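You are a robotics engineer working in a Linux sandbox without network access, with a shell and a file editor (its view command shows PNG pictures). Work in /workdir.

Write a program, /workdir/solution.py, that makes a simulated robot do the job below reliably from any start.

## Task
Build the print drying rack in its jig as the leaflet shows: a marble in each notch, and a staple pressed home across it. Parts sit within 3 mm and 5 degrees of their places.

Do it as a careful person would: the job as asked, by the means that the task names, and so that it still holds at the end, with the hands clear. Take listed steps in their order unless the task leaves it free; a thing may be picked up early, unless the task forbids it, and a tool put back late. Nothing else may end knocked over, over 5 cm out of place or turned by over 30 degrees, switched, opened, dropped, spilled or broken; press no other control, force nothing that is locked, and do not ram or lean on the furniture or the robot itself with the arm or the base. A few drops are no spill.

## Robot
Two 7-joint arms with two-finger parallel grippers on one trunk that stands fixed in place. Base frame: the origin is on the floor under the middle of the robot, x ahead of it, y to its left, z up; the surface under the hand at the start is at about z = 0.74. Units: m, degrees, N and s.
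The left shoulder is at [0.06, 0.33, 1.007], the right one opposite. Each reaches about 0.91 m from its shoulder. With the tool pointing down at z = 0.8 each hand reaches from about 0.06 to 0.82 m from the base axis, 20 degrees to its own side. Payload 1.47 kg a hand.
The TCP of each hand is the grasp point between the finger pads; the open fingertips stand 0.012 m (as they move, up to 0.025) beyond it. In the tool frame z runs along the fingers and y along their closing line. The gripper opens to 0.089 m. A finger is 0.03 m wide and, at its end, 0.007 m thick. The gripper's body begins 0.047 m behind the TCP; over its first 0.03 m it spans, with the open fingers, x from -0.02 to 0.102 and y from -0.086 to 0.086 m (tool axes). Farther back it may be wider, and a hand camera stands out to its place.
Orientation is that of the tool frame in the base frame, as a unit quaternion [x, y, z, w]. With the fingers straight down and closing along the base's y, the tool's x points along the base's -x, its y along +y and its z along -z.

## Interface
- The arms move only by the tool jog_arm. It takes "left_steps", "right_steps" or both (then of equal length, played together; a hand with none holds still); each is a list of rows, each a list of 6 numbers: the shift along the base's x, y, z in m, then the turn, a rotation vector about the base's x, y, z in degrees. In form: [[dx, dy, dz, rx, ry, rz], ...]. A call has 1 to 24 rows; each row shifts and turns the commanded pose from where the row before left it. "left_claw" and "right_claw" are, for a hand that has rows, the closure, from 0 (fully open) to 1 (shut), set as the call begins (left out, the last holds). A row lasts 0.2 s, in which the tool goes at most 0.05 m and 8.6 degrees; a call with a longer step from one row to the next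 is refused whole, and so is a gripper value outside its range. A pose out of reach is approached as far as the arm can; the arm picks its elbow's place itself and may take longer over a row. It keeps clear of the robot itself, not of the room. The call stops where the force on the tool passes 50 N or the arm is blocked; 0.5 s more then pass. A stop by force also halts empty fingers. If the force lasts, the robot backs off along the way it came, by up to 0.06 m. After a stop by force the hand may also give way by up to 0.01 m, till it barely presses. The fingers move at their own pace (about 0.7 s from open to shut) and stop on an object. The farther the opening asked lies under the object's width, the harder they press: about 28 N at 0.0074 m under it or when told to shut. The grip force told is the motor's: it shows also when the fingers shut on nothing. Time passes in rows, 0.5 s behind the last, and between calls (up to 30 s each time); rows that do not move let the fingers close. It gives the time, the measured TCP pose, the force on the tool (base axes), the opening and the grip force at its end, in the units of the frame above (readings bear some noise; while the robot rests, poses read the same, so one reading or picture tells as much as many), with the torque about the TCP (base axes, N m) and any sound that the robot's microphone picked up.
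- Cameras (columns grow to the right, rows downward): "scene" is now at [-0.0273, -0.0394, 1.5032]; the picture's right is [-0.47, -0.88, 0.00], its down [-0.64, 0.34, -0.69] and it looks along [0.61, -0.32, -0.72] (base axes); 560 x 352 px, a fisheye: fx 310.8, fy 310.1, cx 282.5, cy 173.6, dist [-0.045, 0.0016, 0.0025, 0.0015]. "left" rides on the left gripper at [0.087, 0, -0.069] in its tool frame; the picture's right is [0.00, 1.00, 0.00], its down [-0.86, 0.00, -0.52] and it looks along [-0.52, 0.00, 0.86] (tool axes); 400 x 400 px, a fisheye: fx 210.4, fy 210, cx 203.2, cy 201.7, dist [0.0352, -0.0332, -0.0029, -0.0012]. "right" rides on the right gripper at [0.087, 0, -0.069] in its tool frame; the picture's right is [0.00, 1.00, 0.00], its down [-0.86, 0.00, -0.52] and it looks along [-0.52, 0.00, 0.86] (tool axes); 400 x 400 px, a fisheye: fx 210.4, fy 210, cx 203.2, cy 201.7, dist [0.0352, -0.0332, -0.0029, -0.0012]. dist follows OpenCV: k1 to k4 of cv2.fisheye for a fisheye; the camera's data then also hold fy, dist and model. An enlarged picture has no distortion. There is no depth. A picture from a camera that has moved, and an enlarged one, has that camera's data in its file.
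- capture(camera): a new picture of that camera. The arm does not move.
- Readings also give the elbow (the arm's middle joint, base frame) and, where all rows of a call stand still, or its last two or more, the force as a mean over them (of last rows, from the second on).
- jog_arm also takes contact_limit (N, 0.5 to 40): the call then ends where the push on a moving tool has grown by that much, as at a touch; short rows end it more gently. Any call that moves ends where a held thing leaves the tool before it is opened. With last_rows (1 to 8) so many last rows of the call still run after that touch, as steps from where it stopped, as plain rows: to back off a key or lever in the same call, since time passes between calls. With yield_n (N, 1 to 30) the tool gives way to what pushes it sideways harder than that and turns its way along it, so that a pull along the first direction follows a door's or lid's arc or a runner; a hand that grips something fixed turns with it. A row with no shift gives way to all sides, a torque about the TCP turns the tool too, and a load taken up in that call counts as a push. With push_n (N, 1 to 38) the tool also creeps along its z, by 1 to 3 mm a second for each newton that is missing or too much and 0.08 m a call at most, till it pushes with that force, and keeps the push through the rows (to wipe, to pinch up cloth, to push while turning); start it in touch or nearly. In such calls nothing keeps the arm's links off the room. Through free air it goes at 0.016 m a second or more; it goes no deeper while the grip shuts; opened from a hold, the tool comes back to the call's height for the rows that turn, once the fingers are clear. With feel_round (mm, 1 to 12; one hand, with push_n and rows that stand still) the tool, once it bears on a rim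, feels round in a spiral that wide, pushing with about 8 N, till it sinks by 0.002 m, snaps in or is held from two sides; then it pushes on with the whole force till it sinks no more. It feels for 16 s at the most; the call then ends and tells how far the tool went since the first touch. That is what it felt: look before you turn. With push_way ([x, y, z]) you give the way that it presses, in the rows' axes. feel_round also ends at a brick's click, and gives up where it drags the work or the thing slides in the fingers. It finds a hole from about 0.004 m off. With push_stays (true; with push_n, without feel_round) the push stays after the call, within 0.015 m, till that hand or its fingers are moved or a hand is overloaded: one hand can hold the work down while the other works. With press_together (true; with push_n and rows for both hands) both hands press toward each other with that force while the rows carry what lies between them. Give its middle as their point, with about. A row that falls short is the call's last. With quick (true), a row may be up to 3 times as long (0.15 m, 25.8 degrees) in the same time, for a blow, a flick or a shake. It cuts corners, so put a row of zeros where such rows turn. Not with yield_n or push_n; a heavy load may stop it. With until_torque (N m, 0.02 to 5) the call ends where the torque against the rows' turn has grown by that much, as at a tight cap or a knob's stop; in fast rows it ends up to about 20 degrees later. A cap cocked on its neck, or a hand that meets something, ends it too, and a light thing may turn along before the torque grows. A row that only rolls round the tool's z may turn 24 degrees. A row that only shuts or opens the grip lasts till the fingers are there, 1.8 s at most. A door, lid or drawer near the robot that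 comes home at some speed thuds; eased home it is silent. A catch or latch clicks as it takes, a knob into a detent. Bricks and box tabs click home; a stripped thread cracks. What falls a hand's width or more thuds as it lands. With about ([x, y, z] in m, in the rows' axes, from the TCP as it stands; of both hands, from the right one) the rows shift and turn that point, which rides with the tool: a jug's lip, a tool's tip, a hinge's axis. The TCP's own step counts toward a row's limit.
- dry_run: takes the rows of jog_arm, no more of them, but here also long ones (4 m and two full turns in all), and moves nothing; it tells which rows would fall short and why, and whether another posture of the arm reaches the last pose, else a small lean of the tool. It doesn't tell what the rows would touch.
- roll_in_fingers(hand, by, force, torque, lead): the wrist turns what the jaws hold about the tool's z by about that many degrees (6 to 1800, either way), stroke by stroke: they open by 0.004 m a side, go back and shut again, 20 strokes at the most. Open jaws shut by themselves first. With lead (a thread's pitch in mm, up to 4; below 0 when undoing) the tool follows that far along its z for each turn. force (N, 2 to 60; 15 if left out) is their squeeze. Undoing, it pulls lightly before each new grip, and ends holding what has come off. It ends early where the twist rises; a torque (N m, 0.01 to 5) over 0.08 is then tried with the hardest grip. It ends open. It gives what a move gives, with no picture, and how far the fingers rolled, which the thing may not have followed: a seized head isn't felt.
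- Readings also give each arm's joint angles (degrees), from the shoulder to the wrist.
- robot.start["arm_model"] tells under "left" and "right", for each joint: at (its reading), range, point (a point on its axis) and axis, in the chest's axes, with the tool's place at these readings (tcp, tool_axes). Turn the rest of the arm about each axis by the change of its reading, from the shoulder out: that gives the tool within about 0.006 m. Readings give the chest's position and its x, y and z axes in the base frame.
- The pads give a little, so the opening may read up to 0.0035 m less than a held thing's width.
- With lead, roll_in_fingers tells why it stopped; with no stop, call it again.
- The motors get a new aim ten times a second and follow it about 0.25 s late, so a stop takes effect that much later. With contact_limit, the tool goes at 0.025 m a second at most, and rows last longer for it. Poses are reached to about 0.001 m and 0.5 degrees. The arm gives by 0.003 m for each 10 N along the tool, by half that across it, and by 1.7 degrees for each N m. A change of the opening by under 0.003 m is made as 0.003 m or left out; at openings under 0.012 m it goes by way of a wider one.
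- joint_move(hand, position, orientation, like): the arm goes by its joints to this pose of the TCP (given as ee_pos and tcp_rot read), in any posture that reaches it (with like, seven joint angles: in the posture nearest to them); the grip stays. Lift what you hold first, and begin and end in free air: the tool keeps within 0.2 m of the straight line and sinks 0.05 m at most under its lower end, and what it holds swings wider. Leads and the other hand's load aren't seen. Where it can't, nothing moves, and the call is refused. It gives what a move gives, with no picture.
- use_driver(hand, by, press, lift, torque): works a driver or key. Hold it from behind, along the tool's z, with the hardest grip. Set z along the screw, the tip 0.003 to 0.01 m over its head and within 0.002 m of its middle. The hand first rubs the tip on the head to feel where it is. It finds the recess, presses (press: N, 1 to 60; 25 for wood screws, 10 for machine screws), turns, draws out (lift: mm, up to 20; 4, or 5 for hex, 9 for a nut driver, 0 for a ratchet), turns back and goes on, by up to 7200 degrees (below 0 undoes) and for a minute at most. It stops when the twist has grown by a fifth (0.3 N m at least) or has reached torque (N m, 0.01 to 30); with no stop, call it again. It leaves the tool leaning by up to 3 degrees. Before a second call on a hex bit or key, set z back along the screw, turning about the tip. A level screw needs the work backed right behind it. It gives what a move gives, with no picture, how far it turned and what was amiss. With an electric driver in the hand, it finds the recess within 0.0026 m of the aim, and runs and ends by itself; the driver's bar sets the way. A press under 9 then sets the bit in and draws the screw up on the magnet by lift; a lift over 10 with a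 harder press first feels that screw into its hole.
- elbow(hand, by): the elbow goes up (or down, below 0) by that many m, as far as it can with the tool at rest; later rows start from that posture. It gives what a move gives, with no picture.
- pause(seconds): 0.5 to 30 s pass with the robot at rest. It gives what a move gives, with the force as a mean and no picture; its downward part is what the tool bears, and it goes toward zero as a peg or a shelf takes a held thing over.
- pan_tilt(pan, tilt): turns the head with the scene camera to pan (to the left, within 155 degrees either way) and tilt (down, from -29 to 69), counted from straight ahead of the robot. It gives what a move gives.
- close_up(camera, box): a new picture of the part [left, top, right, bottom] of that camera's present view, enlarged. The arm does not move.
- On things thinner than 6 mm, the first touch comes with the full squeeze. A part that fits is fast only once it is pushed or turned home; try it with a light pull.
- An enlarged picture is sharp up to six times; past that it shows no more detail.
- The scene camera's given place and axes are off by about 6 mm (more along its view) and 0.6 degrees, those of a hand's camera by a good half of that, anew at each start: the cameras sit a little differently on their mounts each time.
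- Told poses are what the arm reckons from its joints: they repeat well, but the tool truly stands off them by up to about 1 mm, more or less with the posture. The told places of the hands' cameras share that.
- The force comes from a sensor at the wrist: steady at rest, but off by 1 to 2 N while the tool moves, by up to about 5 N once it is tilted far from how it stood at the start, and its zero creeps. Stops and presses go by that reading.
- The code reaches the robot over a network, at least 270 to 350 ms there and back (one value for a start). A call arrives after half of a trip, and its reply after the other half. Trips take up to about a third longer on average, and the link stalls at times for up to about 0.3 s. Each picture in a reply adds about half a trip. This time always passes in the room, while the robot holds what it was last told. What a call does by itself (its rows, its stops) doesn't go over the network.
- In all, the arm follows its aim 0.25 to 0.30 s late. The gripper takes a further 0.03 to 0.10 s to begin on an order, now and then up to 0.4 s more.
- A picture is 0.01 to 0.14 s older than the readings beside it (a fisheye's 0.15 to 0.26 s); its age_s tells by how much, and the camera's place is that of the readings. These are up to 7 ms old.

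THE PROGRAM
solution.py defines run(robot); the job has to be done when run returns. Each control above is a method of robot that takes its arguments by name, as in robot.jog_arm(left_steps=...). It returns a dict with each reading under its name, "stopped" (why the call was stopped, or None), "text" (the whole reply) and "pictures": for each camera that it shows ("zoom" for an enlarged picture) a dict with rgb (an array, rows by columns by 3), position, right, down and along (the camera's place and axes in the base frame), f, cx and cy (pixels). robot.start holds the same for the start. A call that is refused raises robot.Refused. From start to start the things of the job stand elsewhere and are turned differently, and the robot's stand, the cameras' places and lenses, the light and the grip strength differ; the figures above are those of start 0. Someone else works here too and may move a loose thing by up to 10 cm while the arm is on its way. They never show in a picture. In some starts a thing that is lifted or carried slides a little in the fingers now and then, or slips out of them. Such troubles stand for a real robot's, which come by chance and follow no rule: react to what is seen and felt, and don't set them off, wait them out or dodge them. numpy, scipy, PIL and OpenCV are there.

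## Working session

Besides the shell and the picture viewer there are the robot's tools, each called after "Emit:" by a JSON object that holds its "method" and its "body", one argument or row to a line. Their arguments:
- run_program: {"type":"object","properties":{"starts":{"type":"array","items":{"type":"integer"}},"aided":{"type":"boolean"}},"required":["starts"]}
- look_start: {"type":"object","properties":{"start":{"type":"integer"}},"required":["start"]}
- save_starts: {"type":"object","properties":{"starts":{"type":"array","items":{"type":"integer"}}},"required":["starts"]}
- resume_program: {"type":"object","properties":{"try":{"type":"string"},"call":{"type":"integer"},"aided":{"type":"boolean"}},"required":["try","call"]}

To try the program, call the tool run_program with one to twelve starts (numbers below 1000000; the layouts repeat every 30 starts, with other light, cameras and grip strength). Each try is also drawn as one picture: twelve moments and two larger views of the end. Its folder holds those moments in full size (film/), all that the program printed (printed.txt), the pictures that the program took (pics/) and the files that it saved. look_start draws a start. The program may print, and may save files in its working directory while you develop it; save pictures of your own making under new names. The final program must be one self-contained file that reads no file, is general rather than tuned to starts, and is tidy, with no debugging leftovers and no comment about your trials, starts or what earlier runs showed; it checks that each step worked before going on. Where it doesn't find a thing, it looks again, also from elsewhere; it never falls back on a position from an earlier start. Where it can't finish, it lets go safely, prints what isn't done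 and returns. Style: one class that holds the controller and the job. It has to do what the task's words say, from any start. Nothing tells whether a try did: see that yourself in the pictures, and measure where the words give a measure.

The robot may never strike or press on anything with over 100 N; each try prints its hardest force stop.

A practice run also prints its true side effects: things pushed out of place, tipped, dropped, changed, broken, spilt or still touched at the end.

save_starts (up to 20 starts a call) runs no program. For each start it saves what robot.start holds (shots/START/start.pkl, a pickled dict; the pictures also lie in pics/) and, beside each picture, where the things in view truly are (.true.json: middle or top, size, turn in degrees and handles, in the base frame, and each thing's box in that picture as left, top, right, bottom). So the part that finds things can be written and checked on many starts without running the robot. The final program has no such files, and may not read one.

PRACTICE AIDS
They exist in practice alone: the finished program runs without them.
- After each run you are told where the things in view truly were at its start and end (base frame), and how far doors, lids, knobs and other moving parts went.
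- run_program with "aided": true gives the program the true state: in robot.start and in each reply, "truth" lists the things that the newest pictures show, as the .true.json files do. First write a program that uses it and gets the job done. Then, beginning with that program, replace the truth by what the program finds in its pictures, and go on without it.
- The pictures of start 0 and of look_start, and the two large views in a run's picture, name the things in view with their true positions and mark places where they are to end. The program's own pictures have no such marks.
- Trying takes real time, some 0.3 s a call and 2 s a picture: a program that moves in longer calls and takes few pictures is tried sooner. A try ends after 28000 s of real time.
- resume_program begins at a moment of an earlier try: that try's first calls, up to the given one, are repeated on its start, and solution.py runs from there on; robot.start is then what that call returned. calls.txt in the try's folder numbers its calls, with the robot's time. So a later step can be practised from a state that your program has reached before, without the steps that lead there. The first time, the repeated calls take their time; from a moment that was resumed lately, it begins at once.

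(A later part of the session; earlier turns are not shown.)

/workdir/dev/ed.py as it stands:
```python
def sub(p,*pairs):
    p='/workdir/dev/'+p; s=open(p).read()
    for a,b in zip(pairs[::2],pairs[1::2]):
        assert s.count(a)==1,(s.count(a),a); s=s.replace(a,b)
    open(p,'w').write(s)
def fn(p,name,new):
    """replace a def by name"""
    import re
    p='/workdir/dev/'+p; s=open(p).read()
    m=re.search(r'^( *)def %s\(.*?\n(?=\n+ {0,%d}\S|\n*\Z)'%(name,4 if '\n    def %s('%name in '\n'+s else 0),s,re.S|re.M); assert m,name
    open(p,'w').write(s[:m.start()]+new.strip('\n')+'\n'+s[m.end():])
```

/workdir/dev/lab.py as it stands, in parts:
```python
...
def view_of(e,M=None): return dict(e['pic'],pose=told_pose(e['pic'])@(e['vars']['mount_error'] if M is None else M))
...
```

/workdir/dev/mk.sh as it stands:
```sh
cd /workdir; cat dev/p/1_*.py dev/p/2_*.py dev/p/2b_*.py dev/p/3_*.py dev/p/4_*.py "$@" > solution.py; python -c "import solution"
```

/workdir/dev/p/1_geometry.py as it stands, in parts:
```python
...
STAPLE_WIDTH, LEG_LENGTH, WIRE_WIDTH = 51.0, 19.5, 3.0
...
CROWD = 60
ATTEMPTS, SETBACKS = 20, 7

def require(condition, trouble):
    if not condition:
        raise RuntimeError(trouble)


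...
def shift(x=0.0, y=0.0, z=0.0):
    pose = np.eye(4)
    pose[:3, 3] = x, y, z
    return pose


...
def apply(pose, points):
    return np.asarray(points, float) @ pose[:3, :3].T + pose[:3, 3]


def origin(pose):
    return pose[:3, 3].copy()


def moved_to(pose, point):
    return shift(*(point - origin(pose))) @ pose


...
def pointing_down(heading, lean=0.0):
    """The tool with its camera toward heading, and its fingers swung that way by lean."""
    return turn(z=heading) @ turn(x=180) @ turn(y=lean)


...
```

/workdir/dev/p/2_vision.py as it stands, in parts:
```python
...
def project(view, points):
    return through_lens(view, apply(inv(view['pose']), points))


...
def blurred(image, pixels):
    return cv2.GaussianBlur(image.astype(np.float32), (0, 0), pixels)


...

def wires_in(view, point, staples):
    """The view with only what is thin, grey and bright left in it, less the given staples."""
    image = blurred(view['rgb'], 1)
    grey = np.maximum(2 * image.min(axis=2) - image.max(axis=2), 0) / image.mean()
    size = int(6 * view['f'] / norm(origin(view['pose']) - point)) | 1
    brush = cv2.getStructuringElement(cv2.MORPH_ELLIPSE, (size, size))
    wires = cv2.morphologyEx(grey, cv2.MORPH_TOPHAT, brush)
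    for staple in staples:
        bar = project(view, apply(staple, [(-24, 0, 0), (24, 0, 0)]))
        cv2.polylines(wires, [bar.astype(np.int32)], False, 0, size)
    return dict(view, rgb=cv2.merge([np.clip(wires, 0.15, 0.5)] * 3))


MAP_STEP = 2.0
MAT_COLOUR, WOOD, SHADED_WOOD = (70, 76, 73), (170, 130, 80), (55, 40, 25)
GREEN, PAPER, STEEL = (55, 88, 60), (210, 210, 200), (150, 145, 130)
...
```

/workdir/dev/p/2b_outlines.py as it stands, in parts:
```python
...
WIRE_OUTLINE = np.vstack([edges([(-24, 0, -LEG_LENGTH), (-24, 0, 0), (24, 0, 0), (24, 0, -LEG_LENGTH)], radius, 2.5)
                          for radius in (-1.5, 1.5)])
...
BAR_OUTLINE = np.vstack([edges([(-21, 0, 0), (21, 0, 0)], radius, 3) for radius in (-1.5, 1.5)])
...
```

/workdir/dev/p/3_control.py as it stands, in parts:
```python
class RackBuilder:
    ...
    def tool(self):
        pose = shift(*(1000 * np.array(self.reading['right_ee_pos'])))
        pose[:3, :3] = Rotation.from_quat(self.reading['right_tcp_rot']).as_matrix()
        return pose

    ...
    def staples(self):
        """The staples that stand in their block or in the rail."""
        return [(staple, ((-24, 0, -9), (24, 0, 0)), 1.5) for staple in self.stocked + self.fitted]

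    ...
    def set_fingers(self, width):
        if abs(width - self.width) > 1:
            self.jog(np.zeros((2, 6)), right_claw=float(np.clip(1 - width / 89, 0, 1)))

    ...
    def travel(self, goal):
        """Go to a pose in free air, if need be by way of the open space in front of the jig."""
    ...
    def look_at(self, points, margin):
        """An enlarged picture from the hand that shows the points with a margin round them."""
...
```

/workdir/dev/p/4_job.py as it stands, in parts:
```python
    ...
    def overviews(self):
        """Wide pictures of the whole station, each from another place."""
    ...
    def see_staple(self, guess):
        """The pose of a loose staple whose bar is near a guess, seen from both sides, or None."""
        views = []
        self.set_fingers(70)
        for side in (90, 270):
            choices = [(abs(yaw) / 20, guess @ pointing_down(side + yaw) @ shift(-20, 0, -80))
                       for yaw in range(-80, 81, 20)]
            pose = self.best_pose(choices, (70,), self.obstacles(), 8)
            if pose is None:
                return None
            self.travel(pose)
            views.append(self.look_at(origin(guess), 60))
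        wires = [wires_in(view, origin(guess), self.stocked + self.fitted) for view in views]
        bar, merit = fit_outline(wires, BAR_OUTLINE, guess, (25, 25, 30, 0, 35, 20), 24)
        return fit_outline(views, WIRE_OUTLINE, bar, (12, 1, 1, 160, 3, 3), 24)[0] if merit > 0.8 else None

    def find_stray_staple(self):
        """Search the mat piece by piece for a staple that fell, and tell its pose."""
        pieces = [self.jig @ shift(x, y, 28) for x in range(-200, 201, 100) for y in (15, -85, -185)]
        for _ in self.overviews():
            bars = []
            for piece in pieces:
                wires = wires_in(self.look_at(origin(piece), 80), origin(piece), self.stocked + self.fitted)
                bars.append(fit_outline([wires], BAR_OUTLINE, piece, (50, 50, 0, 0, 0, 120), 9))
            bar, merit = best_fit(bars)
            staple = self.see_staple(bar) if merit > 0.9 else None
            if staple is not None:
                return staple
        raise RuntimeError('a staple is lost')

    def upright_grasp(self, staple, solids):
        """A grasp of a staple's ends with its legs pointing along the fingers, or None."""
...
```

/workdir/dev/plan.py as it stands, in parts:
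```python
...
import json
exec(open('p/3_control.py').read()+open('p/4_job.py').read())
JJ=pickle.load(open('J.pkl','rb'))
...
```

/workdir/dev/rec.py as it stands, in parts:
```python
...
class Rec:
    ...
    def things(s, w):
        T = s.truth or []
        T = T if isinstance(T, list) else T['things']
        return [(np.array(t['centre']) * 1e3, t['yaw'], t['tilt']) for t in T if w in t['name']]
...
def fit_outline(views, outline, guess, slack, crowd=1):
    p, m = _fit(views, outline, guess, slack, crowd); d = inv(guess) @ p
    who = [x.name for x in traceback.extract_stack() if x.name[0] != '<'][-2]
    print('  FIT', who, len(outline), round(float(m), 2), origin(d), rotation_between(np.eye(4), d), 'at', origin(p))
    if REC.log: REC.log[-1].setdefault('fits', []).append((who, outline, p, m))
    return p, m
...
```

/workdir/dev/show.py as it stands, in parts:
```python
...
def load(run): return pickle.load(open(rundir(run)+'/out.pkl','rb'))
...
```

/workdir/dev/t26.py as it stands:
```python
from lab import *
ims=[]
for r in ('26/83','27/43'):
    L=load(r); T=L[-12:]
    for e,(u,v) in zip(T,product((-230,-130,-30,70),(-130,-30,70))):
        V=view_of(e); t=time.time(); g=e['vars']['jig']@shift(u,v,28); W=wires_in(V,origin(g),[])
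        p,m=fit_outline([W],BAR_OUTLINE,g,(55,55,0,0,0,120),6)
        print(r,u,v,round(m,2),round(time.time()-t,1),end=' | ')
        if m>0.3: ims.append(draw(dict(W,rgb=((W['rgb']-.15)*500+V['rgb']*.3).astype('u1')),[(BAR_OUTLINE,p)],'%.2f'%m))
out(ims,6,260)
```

```bash
cd /workdir/dev; cat > /tmp/e.py <<'E'
import sys; sys.path.insert(0,'/workdir/dev')
from ed import *
fn('p/2_vision.py','wires_in','''
def wires_in(view, point, staples):
    """The view with only what is thin, grey and bright left in it, less the given staples."""
    image = blurred(view['rgb'], 1)
    red, green, blue = cv2.split(image)
    greenness = np.maximum(green - np.maximum(red, blue), 0)
    grey = np.maximum(2 * image.min(axis=2) - image.max(axis=2) - 3 * greenness, 0) / image.mean()
    size = int(6 * view['f'] / norm(origin(view['pose']) - point)) | 1
    brush = cv2.getStructuringElement(cv2.MORPH_ELLIPSE, (size, size))
    wires = cv2.morphologyEx(grey, cv2.MORPH_TOPHAT, brush)
    for staple in staples:
        bar = project(view, apply(staple, [(-24, 0, 0), (24, 0, 0)]))
        cv2.polylines(wires, [bar.astype(np.int32)], False, 0, size)
    return dict(view, rgb=cv2.merge([np.clip(wires, 0.15, 0.5)] * 3))
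''')
fn('p/4_job.py','find_stray_staple','''
    def find_stray_staple(self):
        """Search the mat piece by piece for a staple that fell, and tell its pose."""
        pieces = [self.jig @ shift(x, y, 20) for x in range(-200, 201, 100) for y in (15, -85, -185)]
        for _ in self.overviews():
            bars = []
            for piece in pieces:
                wires = wires_in(self.look_at(origin(piece), 80), origin(piece), self.stocked + self.fitted)
                bars.append(fit_outline([wires], BAR_OUTLINE, piece, (50, 50, 0, 0, 0, 120), 9))
            for bar, merit in sorted(bars, key=lambda fit: -fit[1])[:3]:
                staple = self.see_staple(bar) if merit > 0.6 else None
                if staple is not None:
                    return staple
        raise RuntimeError('a staple is lost')
''')
sub('p/4_job.py',"""        bar, merit = fit_outline(wires, BAR_OUTLINE, guess, (25, 25, 30, 0, 35, 20), 24)
        return fit_outline(views, WIRE_OUTLINE, bar, (12, 1, 1, 160, 3, 3), 24)[0] if merit > 0.8 else None
""","""        bar = fit_outline(wires, BAR_OUTLINE, guess, (25, 25, 38, 0, 35, 20), 24)[0]
        staple, merit = fit_outline(views, WIRE_OUTLINE, bar, (12, 1, 1, 160, 3, 3), 24)
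        return staple if merit > 0.9 else None
""")
E
python /tmp/e.py; cat > t28.py <<'E'
from lab import *
L=load('30/83'); E=[e for e in L if 'find_stray_staple>look_at' in e['name']][:15]
for e,(x,y) in zip(E,product(range(-200,201,100),(15,-85,-185))):
    V=view_of(e); g=e['vars']['jig']@shift(x,y,20); W=wires_in(V,origin(g),[e['vars']['staple_block']@shift(0,y,25.5) for y in (0,45)])
    p,m=fit_outline([W],BAR_OUTLINE,g,(50,50,0,0,0,120),9); print(x,y,round(m,2),end=' | ')
E
python t28.py; echo; python t26.py
cat > e10.py <<'E'


class Aided(RackBuilder):
    dropped=()
    def see_staple(s,guess):
        st=super().see_staple(guess); T=s.robot.things('staple')
        if T:
            x=min(T,key=lambda t:norm(t[0]-origin(guess)))
            print('SEEN true',apply(inv(s.jig),x[0]),x[1:],'est',None if st is None else (apply(st,(0,0,-9))-x[0],np.degrees(np.arccos(st[2,2])).round()))
        return st
    def insert_staple(s,holes,held):
        if len(s.fitted) in s.dropped: return super().insert_staple(holes,held)
        s.dropped+=(len(s.fitted),); rng=np.random.default_rng(int(abs(s.tool[0,3])*100)); f=np.clip(rng.uniform(-0.1,1.2),0,1)
        p=(1-f)*origin(s.tool)+f*origin(holes@shift(z=LEG_LENGTH+20)@inv(held)); lean=rng.choice([0,15,-15])
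        s.travel(moved_to(s.jig,p+(0,0,5))@pointing_down(270+rng.uniform(-10,10),lean)); s.set_fingers(62); s.set_fingers(35); print('DROP',f,lean)
        require(0,'dropped')
E
sed -i 's/^ATTEMPTS, SETBACKS = 20, 7/&/' p/1_geometry.py; echo "SETBACKS = 4" >> e10.py; bash mk.sh dev/e10.py dev/rec.py
```

```text
-200 15 0.6 | -200 -85 0.21 | -200 -185 0.0 | -100 15 0.98 | -100 -85 0.31 | -100 -185 0.09 | 0 15 0.27 | 0 -85 1.04 | 0 -185 0.09 | 100 15 0.74 | 100 -85 0.8 | 100 -185 0.0 | 200 15 0.14 | 200 -85 0.05 | 200 -185 0.0 | 
26/83 -230 -130 1.82 0.3 | 26/83 -230 -30 2.14 0.3 | 26/83 -230 70 2.15 0.3 | 26/83 -130 -130 0.32 0.2 | 26/83 -130 -30 1.33 0.3 | 26/83 -130 70 1.06 0.3 | 26/83 -30 -130 0.0 0.3 | 26/83 -30 -30 1.9 0.3 | 26/83 -30 70 1.16 0.3 | 26/83 70 -130 0.0 0.3 | 26/83 70 -30 2.0 0.3 | 26/83 70 70 1.13 0.3 | 27/43 -230 -130 1.37 0.3 | 27/43 -230 -30 2.12 0.3 | 27/43 -230 70 1.98 0.3 | 27/43 -130 -130 0.13 0.3 | 27/43 -130 -30 1.73 0.3 | 27/43 -130 70 0.71 0.3 | 27/43 -30 -130 0.06 0.3 | 27/43 -30 -30 2.02 0.3 | 27/43 -30 70 0.82 0.3 | 27/43 70 -130 0.08 0.3 | 27/43 70 -30 2.01 0.3 | 27/43 70 70 1.18 0.3 | 
```

```bash
cd /workdir/dev; for k in 0.3 0.15; do sed -i "s/cv2.merge(\[.*np.clip(wires, 0.15, 0.5)\] \* 3)/cv2.merge([$k * np.clip(wires, 0.15, 0.5)] * 3)/" p/2_vision.py; python t28.py; echo; python t26.py; echo; done
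```

```text
-200 15 0.2 | -200 -85 0.19 | -200 -185 0.0 | -100 15 0.76 | -100 -85 0.24 | -100 -185 0.06 | 0 15 0.18 | 0 -85 0.95 | 0 -185 0.08 | 100 15 0.33 | 100 -85 0.42 | 100 -185 0.0 | 200 15 0.1 | 200 -85 0.01 | 200 -185 0.0 | 
26/83 -230 -130 1.64 0.2 | 26/83 -230 -30 1.84 0.2 | 26/83 -230 70 1.83 0.2 | 26/83 -130 -130 0.29 0.2 | 26/83 -130 -30 1.16 0.3 | 26/83 -130 70 0.56 0.3 | 26/83 -30 -130 0.0 0.3 | 26/83 -30 -30 1.59 0.3 | 26/83 -30 70 0.66 0.3 | 26/83 70 -130 0.0 0.3 | 26/83 70 -30 1.69 0.3 | 26/83 70 70 0.64 0.3 | 27/43 -230 -130 1.24 0.3 | 27/43 -230 -30 1.83 0.3 | 27/43 -230 70 1.69 0.3 | 27/43 -130 -130 0.11 0.3 | 27/43 -130 -30 1.49 0.2 | 27/43 -130 70 0.45 0.3 | 27/43 -30 -130 0.02 0.3 | 27/43 -30 -30 1.7 0.2 | 27/43 -30 70 0.5 0.3 | 27/43 70 -130 0.04 0.3 | 27/43 70 -30 1.71 0.3 | 27/43 70 70 0.68 0.3 | 
-200 15 0.16 | -200 -85 0.16 | -200 -185 0.0 | -100 15 0.5 | -100 -85 0.16 | -100 -185 0.03 | 0 15 0.12 | 0 -85 0.76 | 0 -185 0.07 | 100 15 0.24 | 100 -85 0.21 | 100 -185 0.0 | 200 15 0.06 | 200 -85 0.01 | 200 -185 0.0 | 
26/83 -230 -130 1.26 0.2 | 26/83 -230 -30 1.33 0.2 | 26/83 -230 70 1.3 0.3 | 26/83 -130 -130 0.23 0.3 | 26/83 -130 -30 0.87 0.3 | 26/83 -130 70 0.36 0.3 | 26/83 -30 -130 0.0 0.3 | 26/83 -30 -30 1.1 0.3 | 26/83 -30 70 0.35 0.3 | 26/83 70 -130 0.0 0.3 | 26/83 70 -30 1.19 0.3 | 26/83 70 70 0.34 0.3 | 27/43 -230 -130 0.97 0.3 | 27/43 -230 -30 1.32 0.3 | 27/43 -230 70 1.2 0.3 | 27/43 -130 -130 0.08 0.2 | 27/43 -130 -30 1.07 0.3 | 27/43 -130 70 0.31 0.3 | 27/43 -30 -130 0.01 0.3 | 27/43 -30 -30 1.19 0.3 | 27/43 -30 70 0.35 0.3 | 27/43 70 -130 0.02 0.3 | 27/43 70 -30 1.21 0.3 | 27/43 70 70 0.38 0.3 | 
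```

View /workdir/dev/c.png

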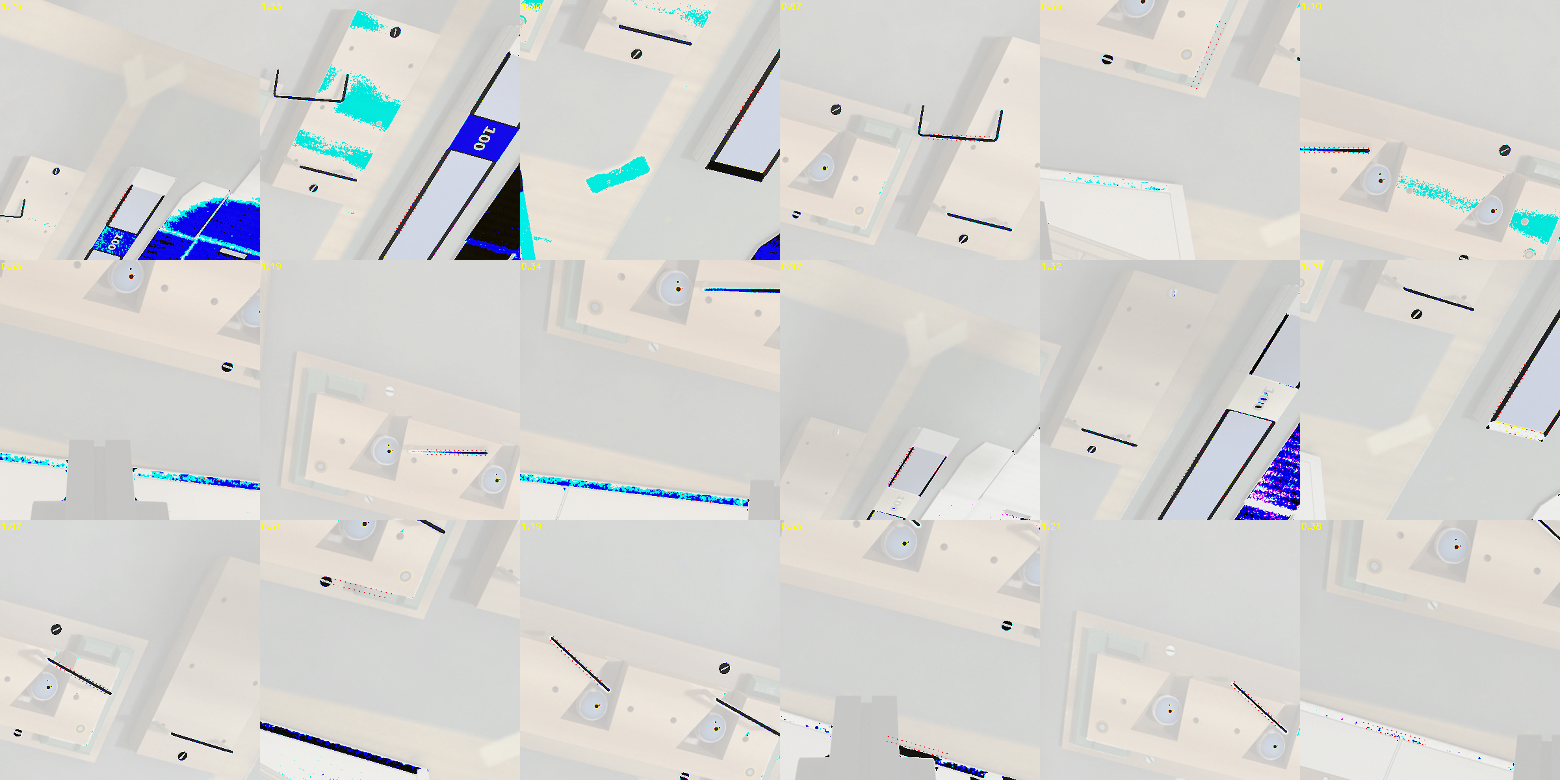

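```bash
cd /workdir/dev; sed -i 's/self.see_staple(bar) if merit > 0.6 else None/self.see_staple(bar) if merit > 0.4 else None/' p/4_job.py; bash mk.sh dev/e10.py dev/rec.py
```

```text
(no output)
```

Emit:
{"method": "run_program", "body": {
  "starts": [75,83,43,60,64,67],
  "aided": true
}}

```text
start 75: the program ran to its end; ended at 903 s after 401 calls; force stops 0; side effects: none; picture: runs/031_start75/film.png
truly, at the start (base frame, m): notched rail middle [0.489, -0.215, 0.753], turned 93.0 degrees; blue marble middle [0.639, -0.164, 0.759], turned 139.0 degrees; blue marble middle [0.622, -0.219, 0.759], turned -69.0 degrees; blue marble middle [0.713, -0.355, 0.75], turned -40.0 degrees; wire staple middle [0.55, -0.005, 0.757], turned -90.0 degrees; wire staple middle [0.595, -0.005, 0.757], turned -90.0 degrees; wire staple middle [0.64, -0.005, 0.757], turned -90.0 degrees; white sample box right front ear middle [0.528, 0.187, 0.741], turned to -0.0 degrees (shut 90.0, open 0.0); blue bundle middle [0.615, 0.105, 0.748], turned 0.0 degrees; white sample box right side middle [0.615, 0.187, 0.741], turned to 0.0 degrees (shut 90.0, open 0.0); drying rack leaflet middle [0.883, -0.136, 0.873], turned -91.0 degrees; white sample box inner wall middle [0.468, 0.34, 0.741], turned to -0.0 degrees (shut 90.0, open 0.0); white sample box wall top middle [0.497, 0.34, 0.741], turned to -0.0 degrees (shut 90.0, open 0.0); white sample box front wall middle [0.527, 0.34, 0.741], turned to -0.0 degrees (shut 90.0, open 0.0)
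truly, at the end (base frame, m): notched rail middle [0.635, -0.206, 0.762], turned -90.0 degrees; blue marble middle [0.634, -0.203, 0.763], turned 137.0 degrees; blue marble middle [0.634, -0.279, 0.763], turned -67.0 degrees; blue marble middle [0.634, -0.126, 0.763], turned -100.0 degrees; wire staple middle [0.632, -0.282, 0.768], turned -90.0 degrees; wire staple middle [0.632, -0.206, 0.768], turned 90.0 degrees; wire staple middle [0.632, -0.13, 0.768], turned 90.0 degrees; drying rack leaflet middle [0.883, -0.136, 0.873], turned -91.0 degrees; white sample box inner wall middle [0.468, 0.34, 0.741], turned to -0.0 degrees (shut 90.0, open 0.0); blue bundle middle [0.615, 0.105, 0.748], turned 0.0 degrees; white sample box wall top middle [0.497, 0.34, 0.741], turned to -0.0 degrees (shut 90.0, open 0.0); white sample box front wall middle [0.527, 0.34, 0.741], turned to -0.0 degrees (shut 90.0, open 0.0); white sample box right front ear middle [0.528, 0.187, 0.741], turned to -0.0 degrees (shut 90.0, open 0.0); white sample box middle [0.615, 0.34, 0.741], turned -90.0 degrees; white sample box right side middle [0.615, 0.187, 0.741], turned to 0.0 degrees (shut 90.0, open 0.0); white sample box left front ear middle [0.528, 0.493, 0.741], turned to -0.0 degrees (shut 90.0, open 0.0)
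truly, parts that move: white sample box right front ear turns from 90 (shut) to 0 (open) degrees: -0 at the start, -0 to -0 on the way, -0 at the end; white sample box right side turns from 90 (shut) to 0 (open) degrees: 0 at the start, 0 to 0 on the way, 0 at the end; white sample box inner wall turns from 90 (shut) to 0 (open) degrees: -0 at the start, -0 to -0 on the way, -0 at the end; white sample box wall top turns from 90 (shut) to 0 (open) degrees: -0 at the start, -0 to -0 on the way, -0 at the end; white sample box front wall turns from 90 (shut) to 0 (open) degrees: -0 at the start, -0 to -0 on the way, -0 at the end; white sample box left front ear turns from 90 (shut) to 0 (open) degrees: -0 at the start, -0 to -0 on the way, -0 at the end; white sample box right back ear turns from 90 (shut) to 0 (open) degrees: 0 at the start, 0 to 0 on the way, 0 at the end; white sample box right lid wing turns from 90 (shut) to 0 (open) degrees: 0 at the start, 0 to 0 on the way, 0 at the end
401;902.8;dropped;dropped;dropped

start 83: the program ran to its end; ended at 832 s after 376 calls; force stops 0; side effects: none; picture: runs/031_start83/film.png
truly, at the start (base frame, m): notched rail middle [0.489, -0.238, 0.753], turned -95.0 degrees; blue marble middle [0.618, -0.495, 0.75], turned 142.0 degrees; blue marble middle [0.529, -0.505, 0.75], turned -42.0 degrees; blue marble middle [0.384, -0.205, 0.75], turned -174.0 degrees; wire staple middle [0.5, -0.055, 0.757], turned -90.0 degrees; wire staple middle [0.545, -0.055, 0.757], turned -90.0 degrees; wire staple middle [0.59, -0.055, 0.757], turned -90.0 degrees; blue bundle middle [0.565, 0.055, 0.748], turned 0.0 degrees; white sample box right front ear middle [0.478, 0.137, 0.741], turned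 to -0.0 degrees (shut 90.0, open 0.0); white sample box right side middle [0.565, 0.137, 0.741], turned to 0.0 degrees (shut 90.0, open 0.0); white sample box right back ear middle [0.653, 0.137, 0.741], turned to 0.0 degrees (shut 90.0, open 0.0); white sample box right lid wing middle [0.739, 0.149, 0.741], turned to 0.0 degrees (shut 90.0, open 0.0); white sample box front wall middle [0.477, 0.29, 0.741], turned to -0.0 degrees (shut 90.0, open 0.0); white sample box wall top middle [0.447, 0.29, 0.741], turned to -0.0 degrees (shut 90.0, open 0.0); white sample box middle [0.565, 0.29, 0.741], turned -90.0 degrees; white sample box inner wall middle [0.418, 0.29, 0.741], turned to -0.0 degrees (shut 90.0, open 0.0)
truly, at the end (base frame, m): notched rail middle [0.586, -0.255, 0.762], turned -90.0 degrees; blue marble middle [0.583, -0.176, 0.763], turned -37.0 degrees; blue marble middle [0.583, -0.253, 0.763], turned 155.0 degrees; blue marble middle [0.583, -0.329, 0.763], turned -174.0 degrees; wire staple middle [0.583, -0.331, 0.768], turned -90.0 degrees; wire staple middle [0.583, -0.255, 0.768], turned -90.0 degrees; wire staple middle [0.583, -0.179, 0.768], turned -90.0 degrees; drying rack leaflet middle [0.818, -0.293, 0.873], turned -82.0 degrees; white sample box inner wall middle [0.418, 0.29, 0.741], turned to -0.0 degrees (shut 90.0, open 0.0); white sample box wall top middle [0.447, 0.29, 0.741], turned to -0.0 degrees (shut 90.0, open 0.0); white sample box front wall middle [0.477, 0.29, 0.741], turned to -0.0 degrees (shut 90.0, open 0.0); blue bundle middle [0.565, 0.055, 0.748], turned 0.0 degrees; white sample box right front ear middle [0.478, 0.137, 0.741], turned to -0.0 degrees (shut 90.0, open 0.0); white sample box middle [0.565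, 0.29, 0.741], turned -90.0 degrees; white sample box left front ear middle [0.478, 0.443, 0.741], turned to -0.0 degrees (shut 90.0, open 0.0); white sample box right side middle [0.565, 0.137, 0.741], turned to 0.0 degrees (shut 90.0, open 0.0)
truly, parts that move: white sample box right front ear turns from 90 (shut) to 0 (open) degrees: -0 at the start, -0 to -0 on the way, -0 at the end; white sample box right side turns from 90 (shut) to 0 (open) degrees: 0 at the start, 0 to 0 on the way, 0 at the end; white sample box right back ear turns from 90 (shut) to 0 (open) degrees: 0 at the start, 0 to 0 on the way, 0 at the end; white sample box right lid wing turns from 90 (shut) to 0 (open) degrees: 0 at the start, 0 to 0 on the way, 0 at the end; white sample box front wall turns from 90 (shut) to 0 (open) degrees: -0 at the start, -0 to -0 on the way, -0 at the end; white sample box wall top turns from 90 (shut) to 0 (open) degrees: -0 at the start, -0 to -0 on the way, -0 at the end; white sample box inner wall turns from 90 (shut) to 0 (open) degrees: -0 at the start, -0 to -0 on the way, -0 at the end; white sample box left front ear turns from 90 (shut) to 0 (open) degrees: -0 at the start, -0 to -0 on the way, -0 at the end
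376;831.9;the rail slipped out of the fingers;the arm was stopped on its way;dropped;dropped

start 43: the program ran to its end; ended at 450 s after 255 calls; force stops 0; side effects: none; picture: runs/031_start43/film.png
truly, at the start (base frame, m): notched rail middle [0.366, -0.233, 0.753], turned -89.0 degrees; blue marble middle [0.575, -0.479, 0.75], turned -140.0 degrees; blue marble middle [0.523, -0.165, 0.759], turned 7.0 degrees; blue marble middle [0.517, -0.283, 0.759], turned 128.0 degrees; wire staple middle [0.45, -0.005, 0.757], turned -90.0 degrees; wire staple middle [0.495, -0.005, 0.757], turned -90.0 degrees; wire staple middle [0.54, -0.005, 0.757], turned -90.0 degrees; blue bundle middle [0.515, 0.105, 0.748], turned 0.0 degrees; white sample box right front ear middle [0.428, 0.187, 0.741], turned to -0.0 degrees (shut 90.0, open 0.0); white sample box right side middle [0.515, 0.187, 0.741], turned to 0.0 degrees (shut 90.0, open 0.0); white sample box right back ear middle [0.603, 0.187, 0.741], turned to 0.0 degrees (shut 90.0, open 0.0); white sample box front wall middle [0.427, 0.34, 0.741], turned to -0.0 degrees (shut 90.0, open 0.0); white sample box right lid wing middle [0.69, 0.199, 0.741], turned to 0.0 degrees (shut 90.0, open 0.0); white sample box wall top middle [0.397, 0.34, 0.741], turned to -0.0 degrees (shut 90.0, open 0.0); white sample box middle [0.515, 0.34, 0.741], turned -90.0 degrees; white sample box inner wall middle [0.368, 0.34, 0.741], turned to -0.0 degrees (shut 90.0, open 0.0)
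truly, at the end (base frame, m): notched rail middle [0.535, -0.205, 0.762], turned -90.0 degrees; blue marble middle [0.533, -0.126, 0.763], turned 38.0 degrees; blue marble middle [0.533, -0.278, 0.763], turned 5.0 degrees; blue marble middle [0.533, -0.204, 0.763], turned -178.0 degrees; wire staple middle [0.473, -0.074, 0.742], turned -90.0 degrees; wire staple middle [0.495, -0.005, 0.757], turned -90.0 degrees; wire staple middle [0.54, -0.005, 0.757], turned -90.0 degrees; blue bundle middle [0.515, 0.105, 0.748], turned 0.0 degrees; drying rack leaflet middle [0.768, -0.228, 0.873], turned -94.0 degrees; white sample box right side middle [0.515, 0.187, 0.741], turned to 0.0 degrees (shut 90.0, open 0.0); white sample box inner wall middle [0.368, 0.34, 0.741], turned to -0.0 degrees (shut 90.0, open 0.0); white sample box wall top middle [0.397, 0.34, 0.741], turned to -0.0 degrees (shut 90.0, open 0.0); white sample box front wall middle [0.427, 0.34, 0.741], turned to -0.0 degrees (shut 90.0, open 0.0); white sample box right front ear middle [0.428, 0.187, 0.741], turned to -0.0 degrees (shut 90.0, open 0.0); white sample box right back ear middle [0.603, 0.187, 0.741], turned to 0.0 degrees (shut 90.0, open 0.0); white sample box middle [0.515, 0.34, 0.741], turned -90.0 degrees
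truly, parts that move: white sample box right front ear turns from 90 (shut) to 0 (open) degrees: -0 at the start, -0 to -0 on the way, -0 at the end; white sample box right side turns from 90 (shut) to 0 (open) degrees: 0 at the start, 0 to 0 on the way, 0 at the end; white sample box right back ear turns from 90 (shut) to 0 (open) degrees: 0 at the start, 0 to 0 on the way, 0 at the end; white sample box front wall turns from 90 (shut) to 0 (open) degrees: -0 at the start, -0 to -0 on the way, -0 at the end; white sample box right lid wing turns from 90 (shut) to 0 (open) degrees: 0 at the start, 0 to 0 on the way, 0 at the end; white sample box wall top turns from 90 (shut) to 0 (open) degrees: -0 at the start, -0 to -0 on the way, -0 at the end; white sample box inner wall turns from 90 (shut) to 0 (open) degrees: -0 at the start, -0 to -0 on the way, -0 at the end; white sample box left front ear turns from 90 (shut) to 0 (open) degrees: -0 at the start, -0 to -0 on the way, -0 at the end
255;449.8;the rail slipped out of the fingers;dropped; as the fingers cannot get at a fallen staple. Not done: the right staple, the middle staple, the left staple, the last check.

start 60: the program ran to its end; ended at 368 s after 184 calls; force stops 0; side effects: none; picture: runs/031_start60/film.png
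truly, at the start (base frame, m): notched rail middle [0.437, -0.226, 0.753], turned 58.0 degrees; blue marble middle [0.646, -0.314, 0.75], turned -158.0 degrees; blue marble middle [0.604, -0.108, 0.759], turned -129.0 degrees; blue marble middle [0.609, -0.212, 0.759], turned 47.0 degrees; wire staple middle [0.5, -0.005, 0.757], turned -90.0 degrees; wire staple middle [0.545, -0.005, 0.757], turned -90.0 degrees; wire staple middle [0.59, -0.005, 0.757], turned -90.0 degrees; white sample box right front ear middle [0.478, 0.187, 0.741], turned to -0.0 degrees (shut 90.0, open 0.0); blue bundle middle [0.565, 0.105, 0.748], turned 0.0 degrees; white sample box right side middle [0.565, 0.187, 0.741], turned to 0.0 degrees (shut 90.0, open 0.0); drying rack leaflet middle [0.798, -0.248, 0.873], turned -96.0 degrees
truly, at the end (base frame, m): notched rail middle [0.586, -0.205, 0.762], turned -90.0 degrees; blue marble middle [0.583, -0.125, 0.763], turned -68.0 degrees; blue marble middle [0.583, -0.203, 0.763], turned -33.0 degrees; blue marble middle [0.59, -0.276, 0.763], turned 47.0 degrees; wire staple middle [0.587, -0.267, 0.775], turned -149.0 degrees; wire staple middle [0.545, -0.005, 0.757], turned -90.0 degrees; wire staple middle [0.59, -0.005, 0.757], turned -90.0 degrees; drying rack leaflet middle [0.798, -0.248, 0.873], turned -96.0 degrees; white sample box inner wall middle [0.418, 0.34, 0.741], turned to -0.0 degrees (shut 90.0, open 0.0); white sample box wall top middle [0.447, 0.34, 0.741], turned to -0.0 degrees (shut 90.0, open 0.0); white sample box front wall middle [0.477, 0.34, 0.741], turned to -0.0 degrees (shut 90.0, open 0.0); white sample box right front ear middle [0.478, 0.187, 0.741], turned to -0.0 degrees (shut 90.0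, open 0.0); white sample box middle [0.565, 0.34, 0.741], turned -90.0 degrees; white sample box right side middle [0.565, 0.187, 0.741], turned to 0.0 degrees (shut 90.0, open 0.0); blue bundle middle [0.565, 0.105, 0.748], turned 0.0 degrees; white sample box left front ear middle [0.478, 0.493, 0.741], turned to -0.0 degrees (shut 90.0, open 0.0)
truly, parts that move: white sample box right front ear turns from 90 (shut) to 0 (open) degrees: -0 at the start, -0 to -0 on the way, -0 at the end; white sample box right side turns from 90 (shut) to 0 (open) degrees: 0 at the start, 0 to 0 on the way, 0 at the end; white sample box inner wall turns from 90 (shut) to 0 (open) degrees: -0 at the start, -0 to -0 on the way, -0 at the end; white sample box wall top turns from 90 (shut) to 0 (open) degrees: -0 at the start, -0 to -0 on the way, -0 at the end; white sample box front wall turns from 90 (shut) to 0 (open) degrees: -0 at the start, -0 to -0 on the way, -0 at the end; white sample box left front ear turns from 90 (shut) to 0 (open) degrees: -0 at the start, -0 to -0 on the way, -0 at the end; white sample box back wall turns from 90 (shut) to 0 (open) degrees: -0 at the start, -0 to -0 on the way, -0 at the end; white sample box right back ear turns from 90 (shut) to 0 (open) degrees: 0 at the start, 0 to 0 on the way, 0 at the end
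184;367.4;dropped;the fingers met something above a marble;the fingers met something above a marble;the fingers met something above a marble; as the fingers met something above a marble. Not done: the right staple, the middle staple, the left staple, the last check.

start 64: the program ran to its end; ended at 1200 s after 525 calls; force stops 0; side effects: none; picture: runs/031_start64/film.png
truly, at the start (base frame, m): notched rail middle [0.471, -0.261, 0.753], turned -95.0 degrees; blue marble middle [0.647, -0.215, 0.75], turned -9.0 degrees; blue marble middle [0.414, -0.472, 0.75], turned 87.0 degrees; blue marble middle [0.572, -0.24, 0.759], turned -35.0 degrees; wire staple middle [0.545, -0.055, 0.757], turned -90.0 degrees; blue bundle middle [0.565, 0.055, 0.748], turned 0.0 degrees; white sample box right front ear middle [0.478, 0.137, 0.741], turned to -0.0 degrees (shut 90.0, open 0.0); white sample box right side middle [0.565, 0.137, 0.741], turned to 0.0 degrees (shut 90.0, open 0.0)
truly, at the end (base frame, m): notched rail middle [0.585, -0.254, 0.762], turned -90.0 degrees; blue marble middle [0.583, -0.175, 0.763], turned 81.0 degrees; blue marble middle [0.582, -0.326, 0.763], turned -93.0 degrees; blue marble middle [0.583, -0.252, 0.763], turned -32.0 degrees; wire staple middle [0.582, -0.33, 0.768], turned 90.0 degrees; wire staple middle [0.472, -0.256, 0.751], turned -90.0 degrees; wire staple middle [0.59, -0.055, 0.757], turned -90.0 degrees; white sample box inner wall middle [0.418, 0.29, 0.741], turned to -0.0 degrees (shut 90.0, open 0.0); white sample box wall top middle [0.447, 0.29, 0.741], turned to -0.0 degrees (shut 90.0, open 0.0); white sample box front wall middle [0.477, 0.29, 0.741], turned to -0.0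 degrees (shut 90.0, open 0.0); white sample box right front ear middle [0.478, 0.137, 0.741], turned to -0.0 degrees (shut 90.0, open 0.0); white sample box middle [0.565, 0.29, 0.741], turned -90.0 degrees; blue bundle middle [0.565, 0.055, 0.748], turned 0.0 degrees; white sample box left front ear middle [0.478, 0.443, 0.741], turned to -0.0 degrees (shut 90.0, open 0.0); white sample box right side middle [0.565, 0.137, 0.741], turned to 0.0 degrees (shut 90.0, open 0.0); drying rack leaflet middle [0.841, -0.271, 0.873], turned -76.0 degrees
truly, parts that move: white sample box right front ear turns from 90 (shut) to 0 (open) degrees: -0 at the start, -0 to -0 on the way, -0 at the end; white sample box right side turns from 90 (shut) to 0 (open) degrees: 0 at the start, 0 to 0 on the way, 0 at the end; white sample box inner wall turns from 90 (shut) to 0 (open) degrees: -0 at the start, -0 to -0 on the way, -0 at the end; white sample box wall top turns from 90 (shut) to 0 (open) degrees: -0 at the start, -0 to -0 on the way, -0 at the end; white sample box front wall turns from 90 (shut) to 0 (open) degrees: -0 at the start, -0 to -0 on the way, -0 at the end; white sample box left front ear turns from 90 (shut) to 0 (open) degrees: -0 at the start, -0 to -0 on the way, -0 at the end; white sample box left side turns from 90 (shut) to 0 (open) degrees: 0 at the start, 0 to 0 on the way, 0 at the end; white sample box back wall turns from 90 (shut) to 0 (open) degrees: -0 at the start, -0 to -0 on the way, -0 at the end
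525;1200.3;dropped;dropped;the fingers met something above a marble;a fallen staple did not stay in the fingers; as a staple does not go into its holes. Not done: the middle staple, the left staple, the last check.

start 67: the program ran to its end; ended at 509 s after 251 calls; force stops 0; side effects: none; picture: runs/031_start67/film.png
truly, at the start (base frame, m): notched rail middle [0.474, -0.308, 0.753], turned 87.0 degrees; blue marble middle [0.568, -0.545, 0.75], turned -21.0 degrees; blue marble middle [0.599, -0.263, 0.759], turned -15.0 degrees; blue marble middle [0.571, -0.436, 0.75], turned -164.0 degrees; wire staple middle [0.55, -0.105, 0.757], turned -90.0 degrees; wire staple middle [0.595, -0.105, 0.757], turned -90.0 degrees; wire staple middle [0.64, -0.105, 0.757], turned -90.0 degrees; white sample box right front ear middle [0.528, 0.087, 0.741], turned to -0.0 degrees (shut 90.0, open 0.0); blue bundle middle [0.615, 0.005, 0.748], turned 0.0 degrees; white sample box right side middle [0.615, 0.087, 0.741], turned to 0.0 degrees (shut 90.0, open 0.0); white sample box right back ear middle [0.703, 0.087, 0.741], turned to 0.0 degrees (shut 90.0, open 0.0); white sample box wall top middle [0.497, 0.24, 0.741], turned to -0.0 degrees (shut 90.0, open 0.0); white sample box inner wall middle [0.468, 0.24, 0.741], turned to -0.0 degrees (shut 90.0, open 0.0); white sample box front wall middle [0.527, 0.24, 0.741], turned to -0.0 degrees (shut 90.0, open 0.0); white sample box middle [0.615, 0.24, 0.741], turned -90.0 degrees; drying rack leaflet middle [0.798, -0.345, 0.873], turned -92.0 degrees
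truly, at the end (base frame, m): notched rail middle [0.635, -0.305, 0.762], turned -90.0 degrees; blue marble middle [0.633, -0.301, 0.763], turned 159.0 degrees; blue marble middle [0.633, -0.378, 0.763], turned -15.0 degrees; blue marble middle [0.634, -0.226, 0.763], turned -74.0 degrees; wire staple middle [0.549, -0.215, 0.742], turned 86.0 degrees; wire staple middle [0.595, -0.105, 0.757], turned -90.0 degrees; wire staple middle [0.64, -0.105, 0.757], turned -90.0 degrees; blue bundle middle [0.615, 0.005, 0.748], turned 0.0 degrees; drying rack leaflet middle [0.798, -0.345, 0.873], turned -92.0 degrees; white sample box inner wall middle [0.468, 0.24, 0.741], turned to -0.0 degrees (shut 90.0, open 0.0); white sample box wall top middle [0.497, 0.24, 0.741], turned to -0.0 degrees (shut 90.0, open 0.0); white sample box right front ear middle [0.528, 0.087, 0.741], turned to -0.0 degrees (shut 90.0, open 0.0); white sample box front wall middle [0.527, 0.24, 0.741], turned to -0.0 degrees (shut 90.0, open 0.0); white sample box right side middle [0.615, 0.087, 0.741], turned to 0.0 degrees (shut 90.0, open 0.0); white sample box left front ear middle [0.528, 0.393, 0.741], turned to -0.0 degrees (shut 90.0, open 0.0); white sample box right back ear middle [0.703, 0.087, 0.741], turned to 0.0 degrees (shut 90.0, open 0.0)
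truly, parts that move: white sample box right front ear turns from 90 (shut) to 0 (open) degrees: -0 at the start, -0 to -0 on the way, -0 at the end; white sample box right side turns from 90 (shut) to 0 (open) degrees: 0 at the start, 0 to 0 on the way, 0 at the end; white sample box right back ear turns from 90 (shut) to 0 (open) degrees: 0 at the start, 0 to 0 on the way, 0 at the end; white sample box wall top turns from 90 (shut) to 0 (open) degrees: -0 at the start, -0 to -0 on the way, -0 at the end; white sample box inner wall turns from 90 (shut) to 0 (open) degrees: -0 at the start, -0 to -0 on the way, -0 at the end; white sample box front wall turns from 90 (shut) to 0 (open) degrees: -0 at the start, -0 to -0 on the way, -0 at the end; white sample box left front ear turns from 90 (shut) to 0 (open) degrees: -0 at the start, -0 to -0 on the way, -0 at the end; white sample box left side turns from 90 (shut) to 0 (open) degrees: 0 at the start, 0 to 0 on the way, 0 at the end
251;509.1;dropped;the hand cannot get to the dimple block;the hand cannot get to the dimple block;the hand cannot get to the dimple block; as the hand cannot get to the dimple block. Not done: the right staple, the middle staple, the left staple, the last check.
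```

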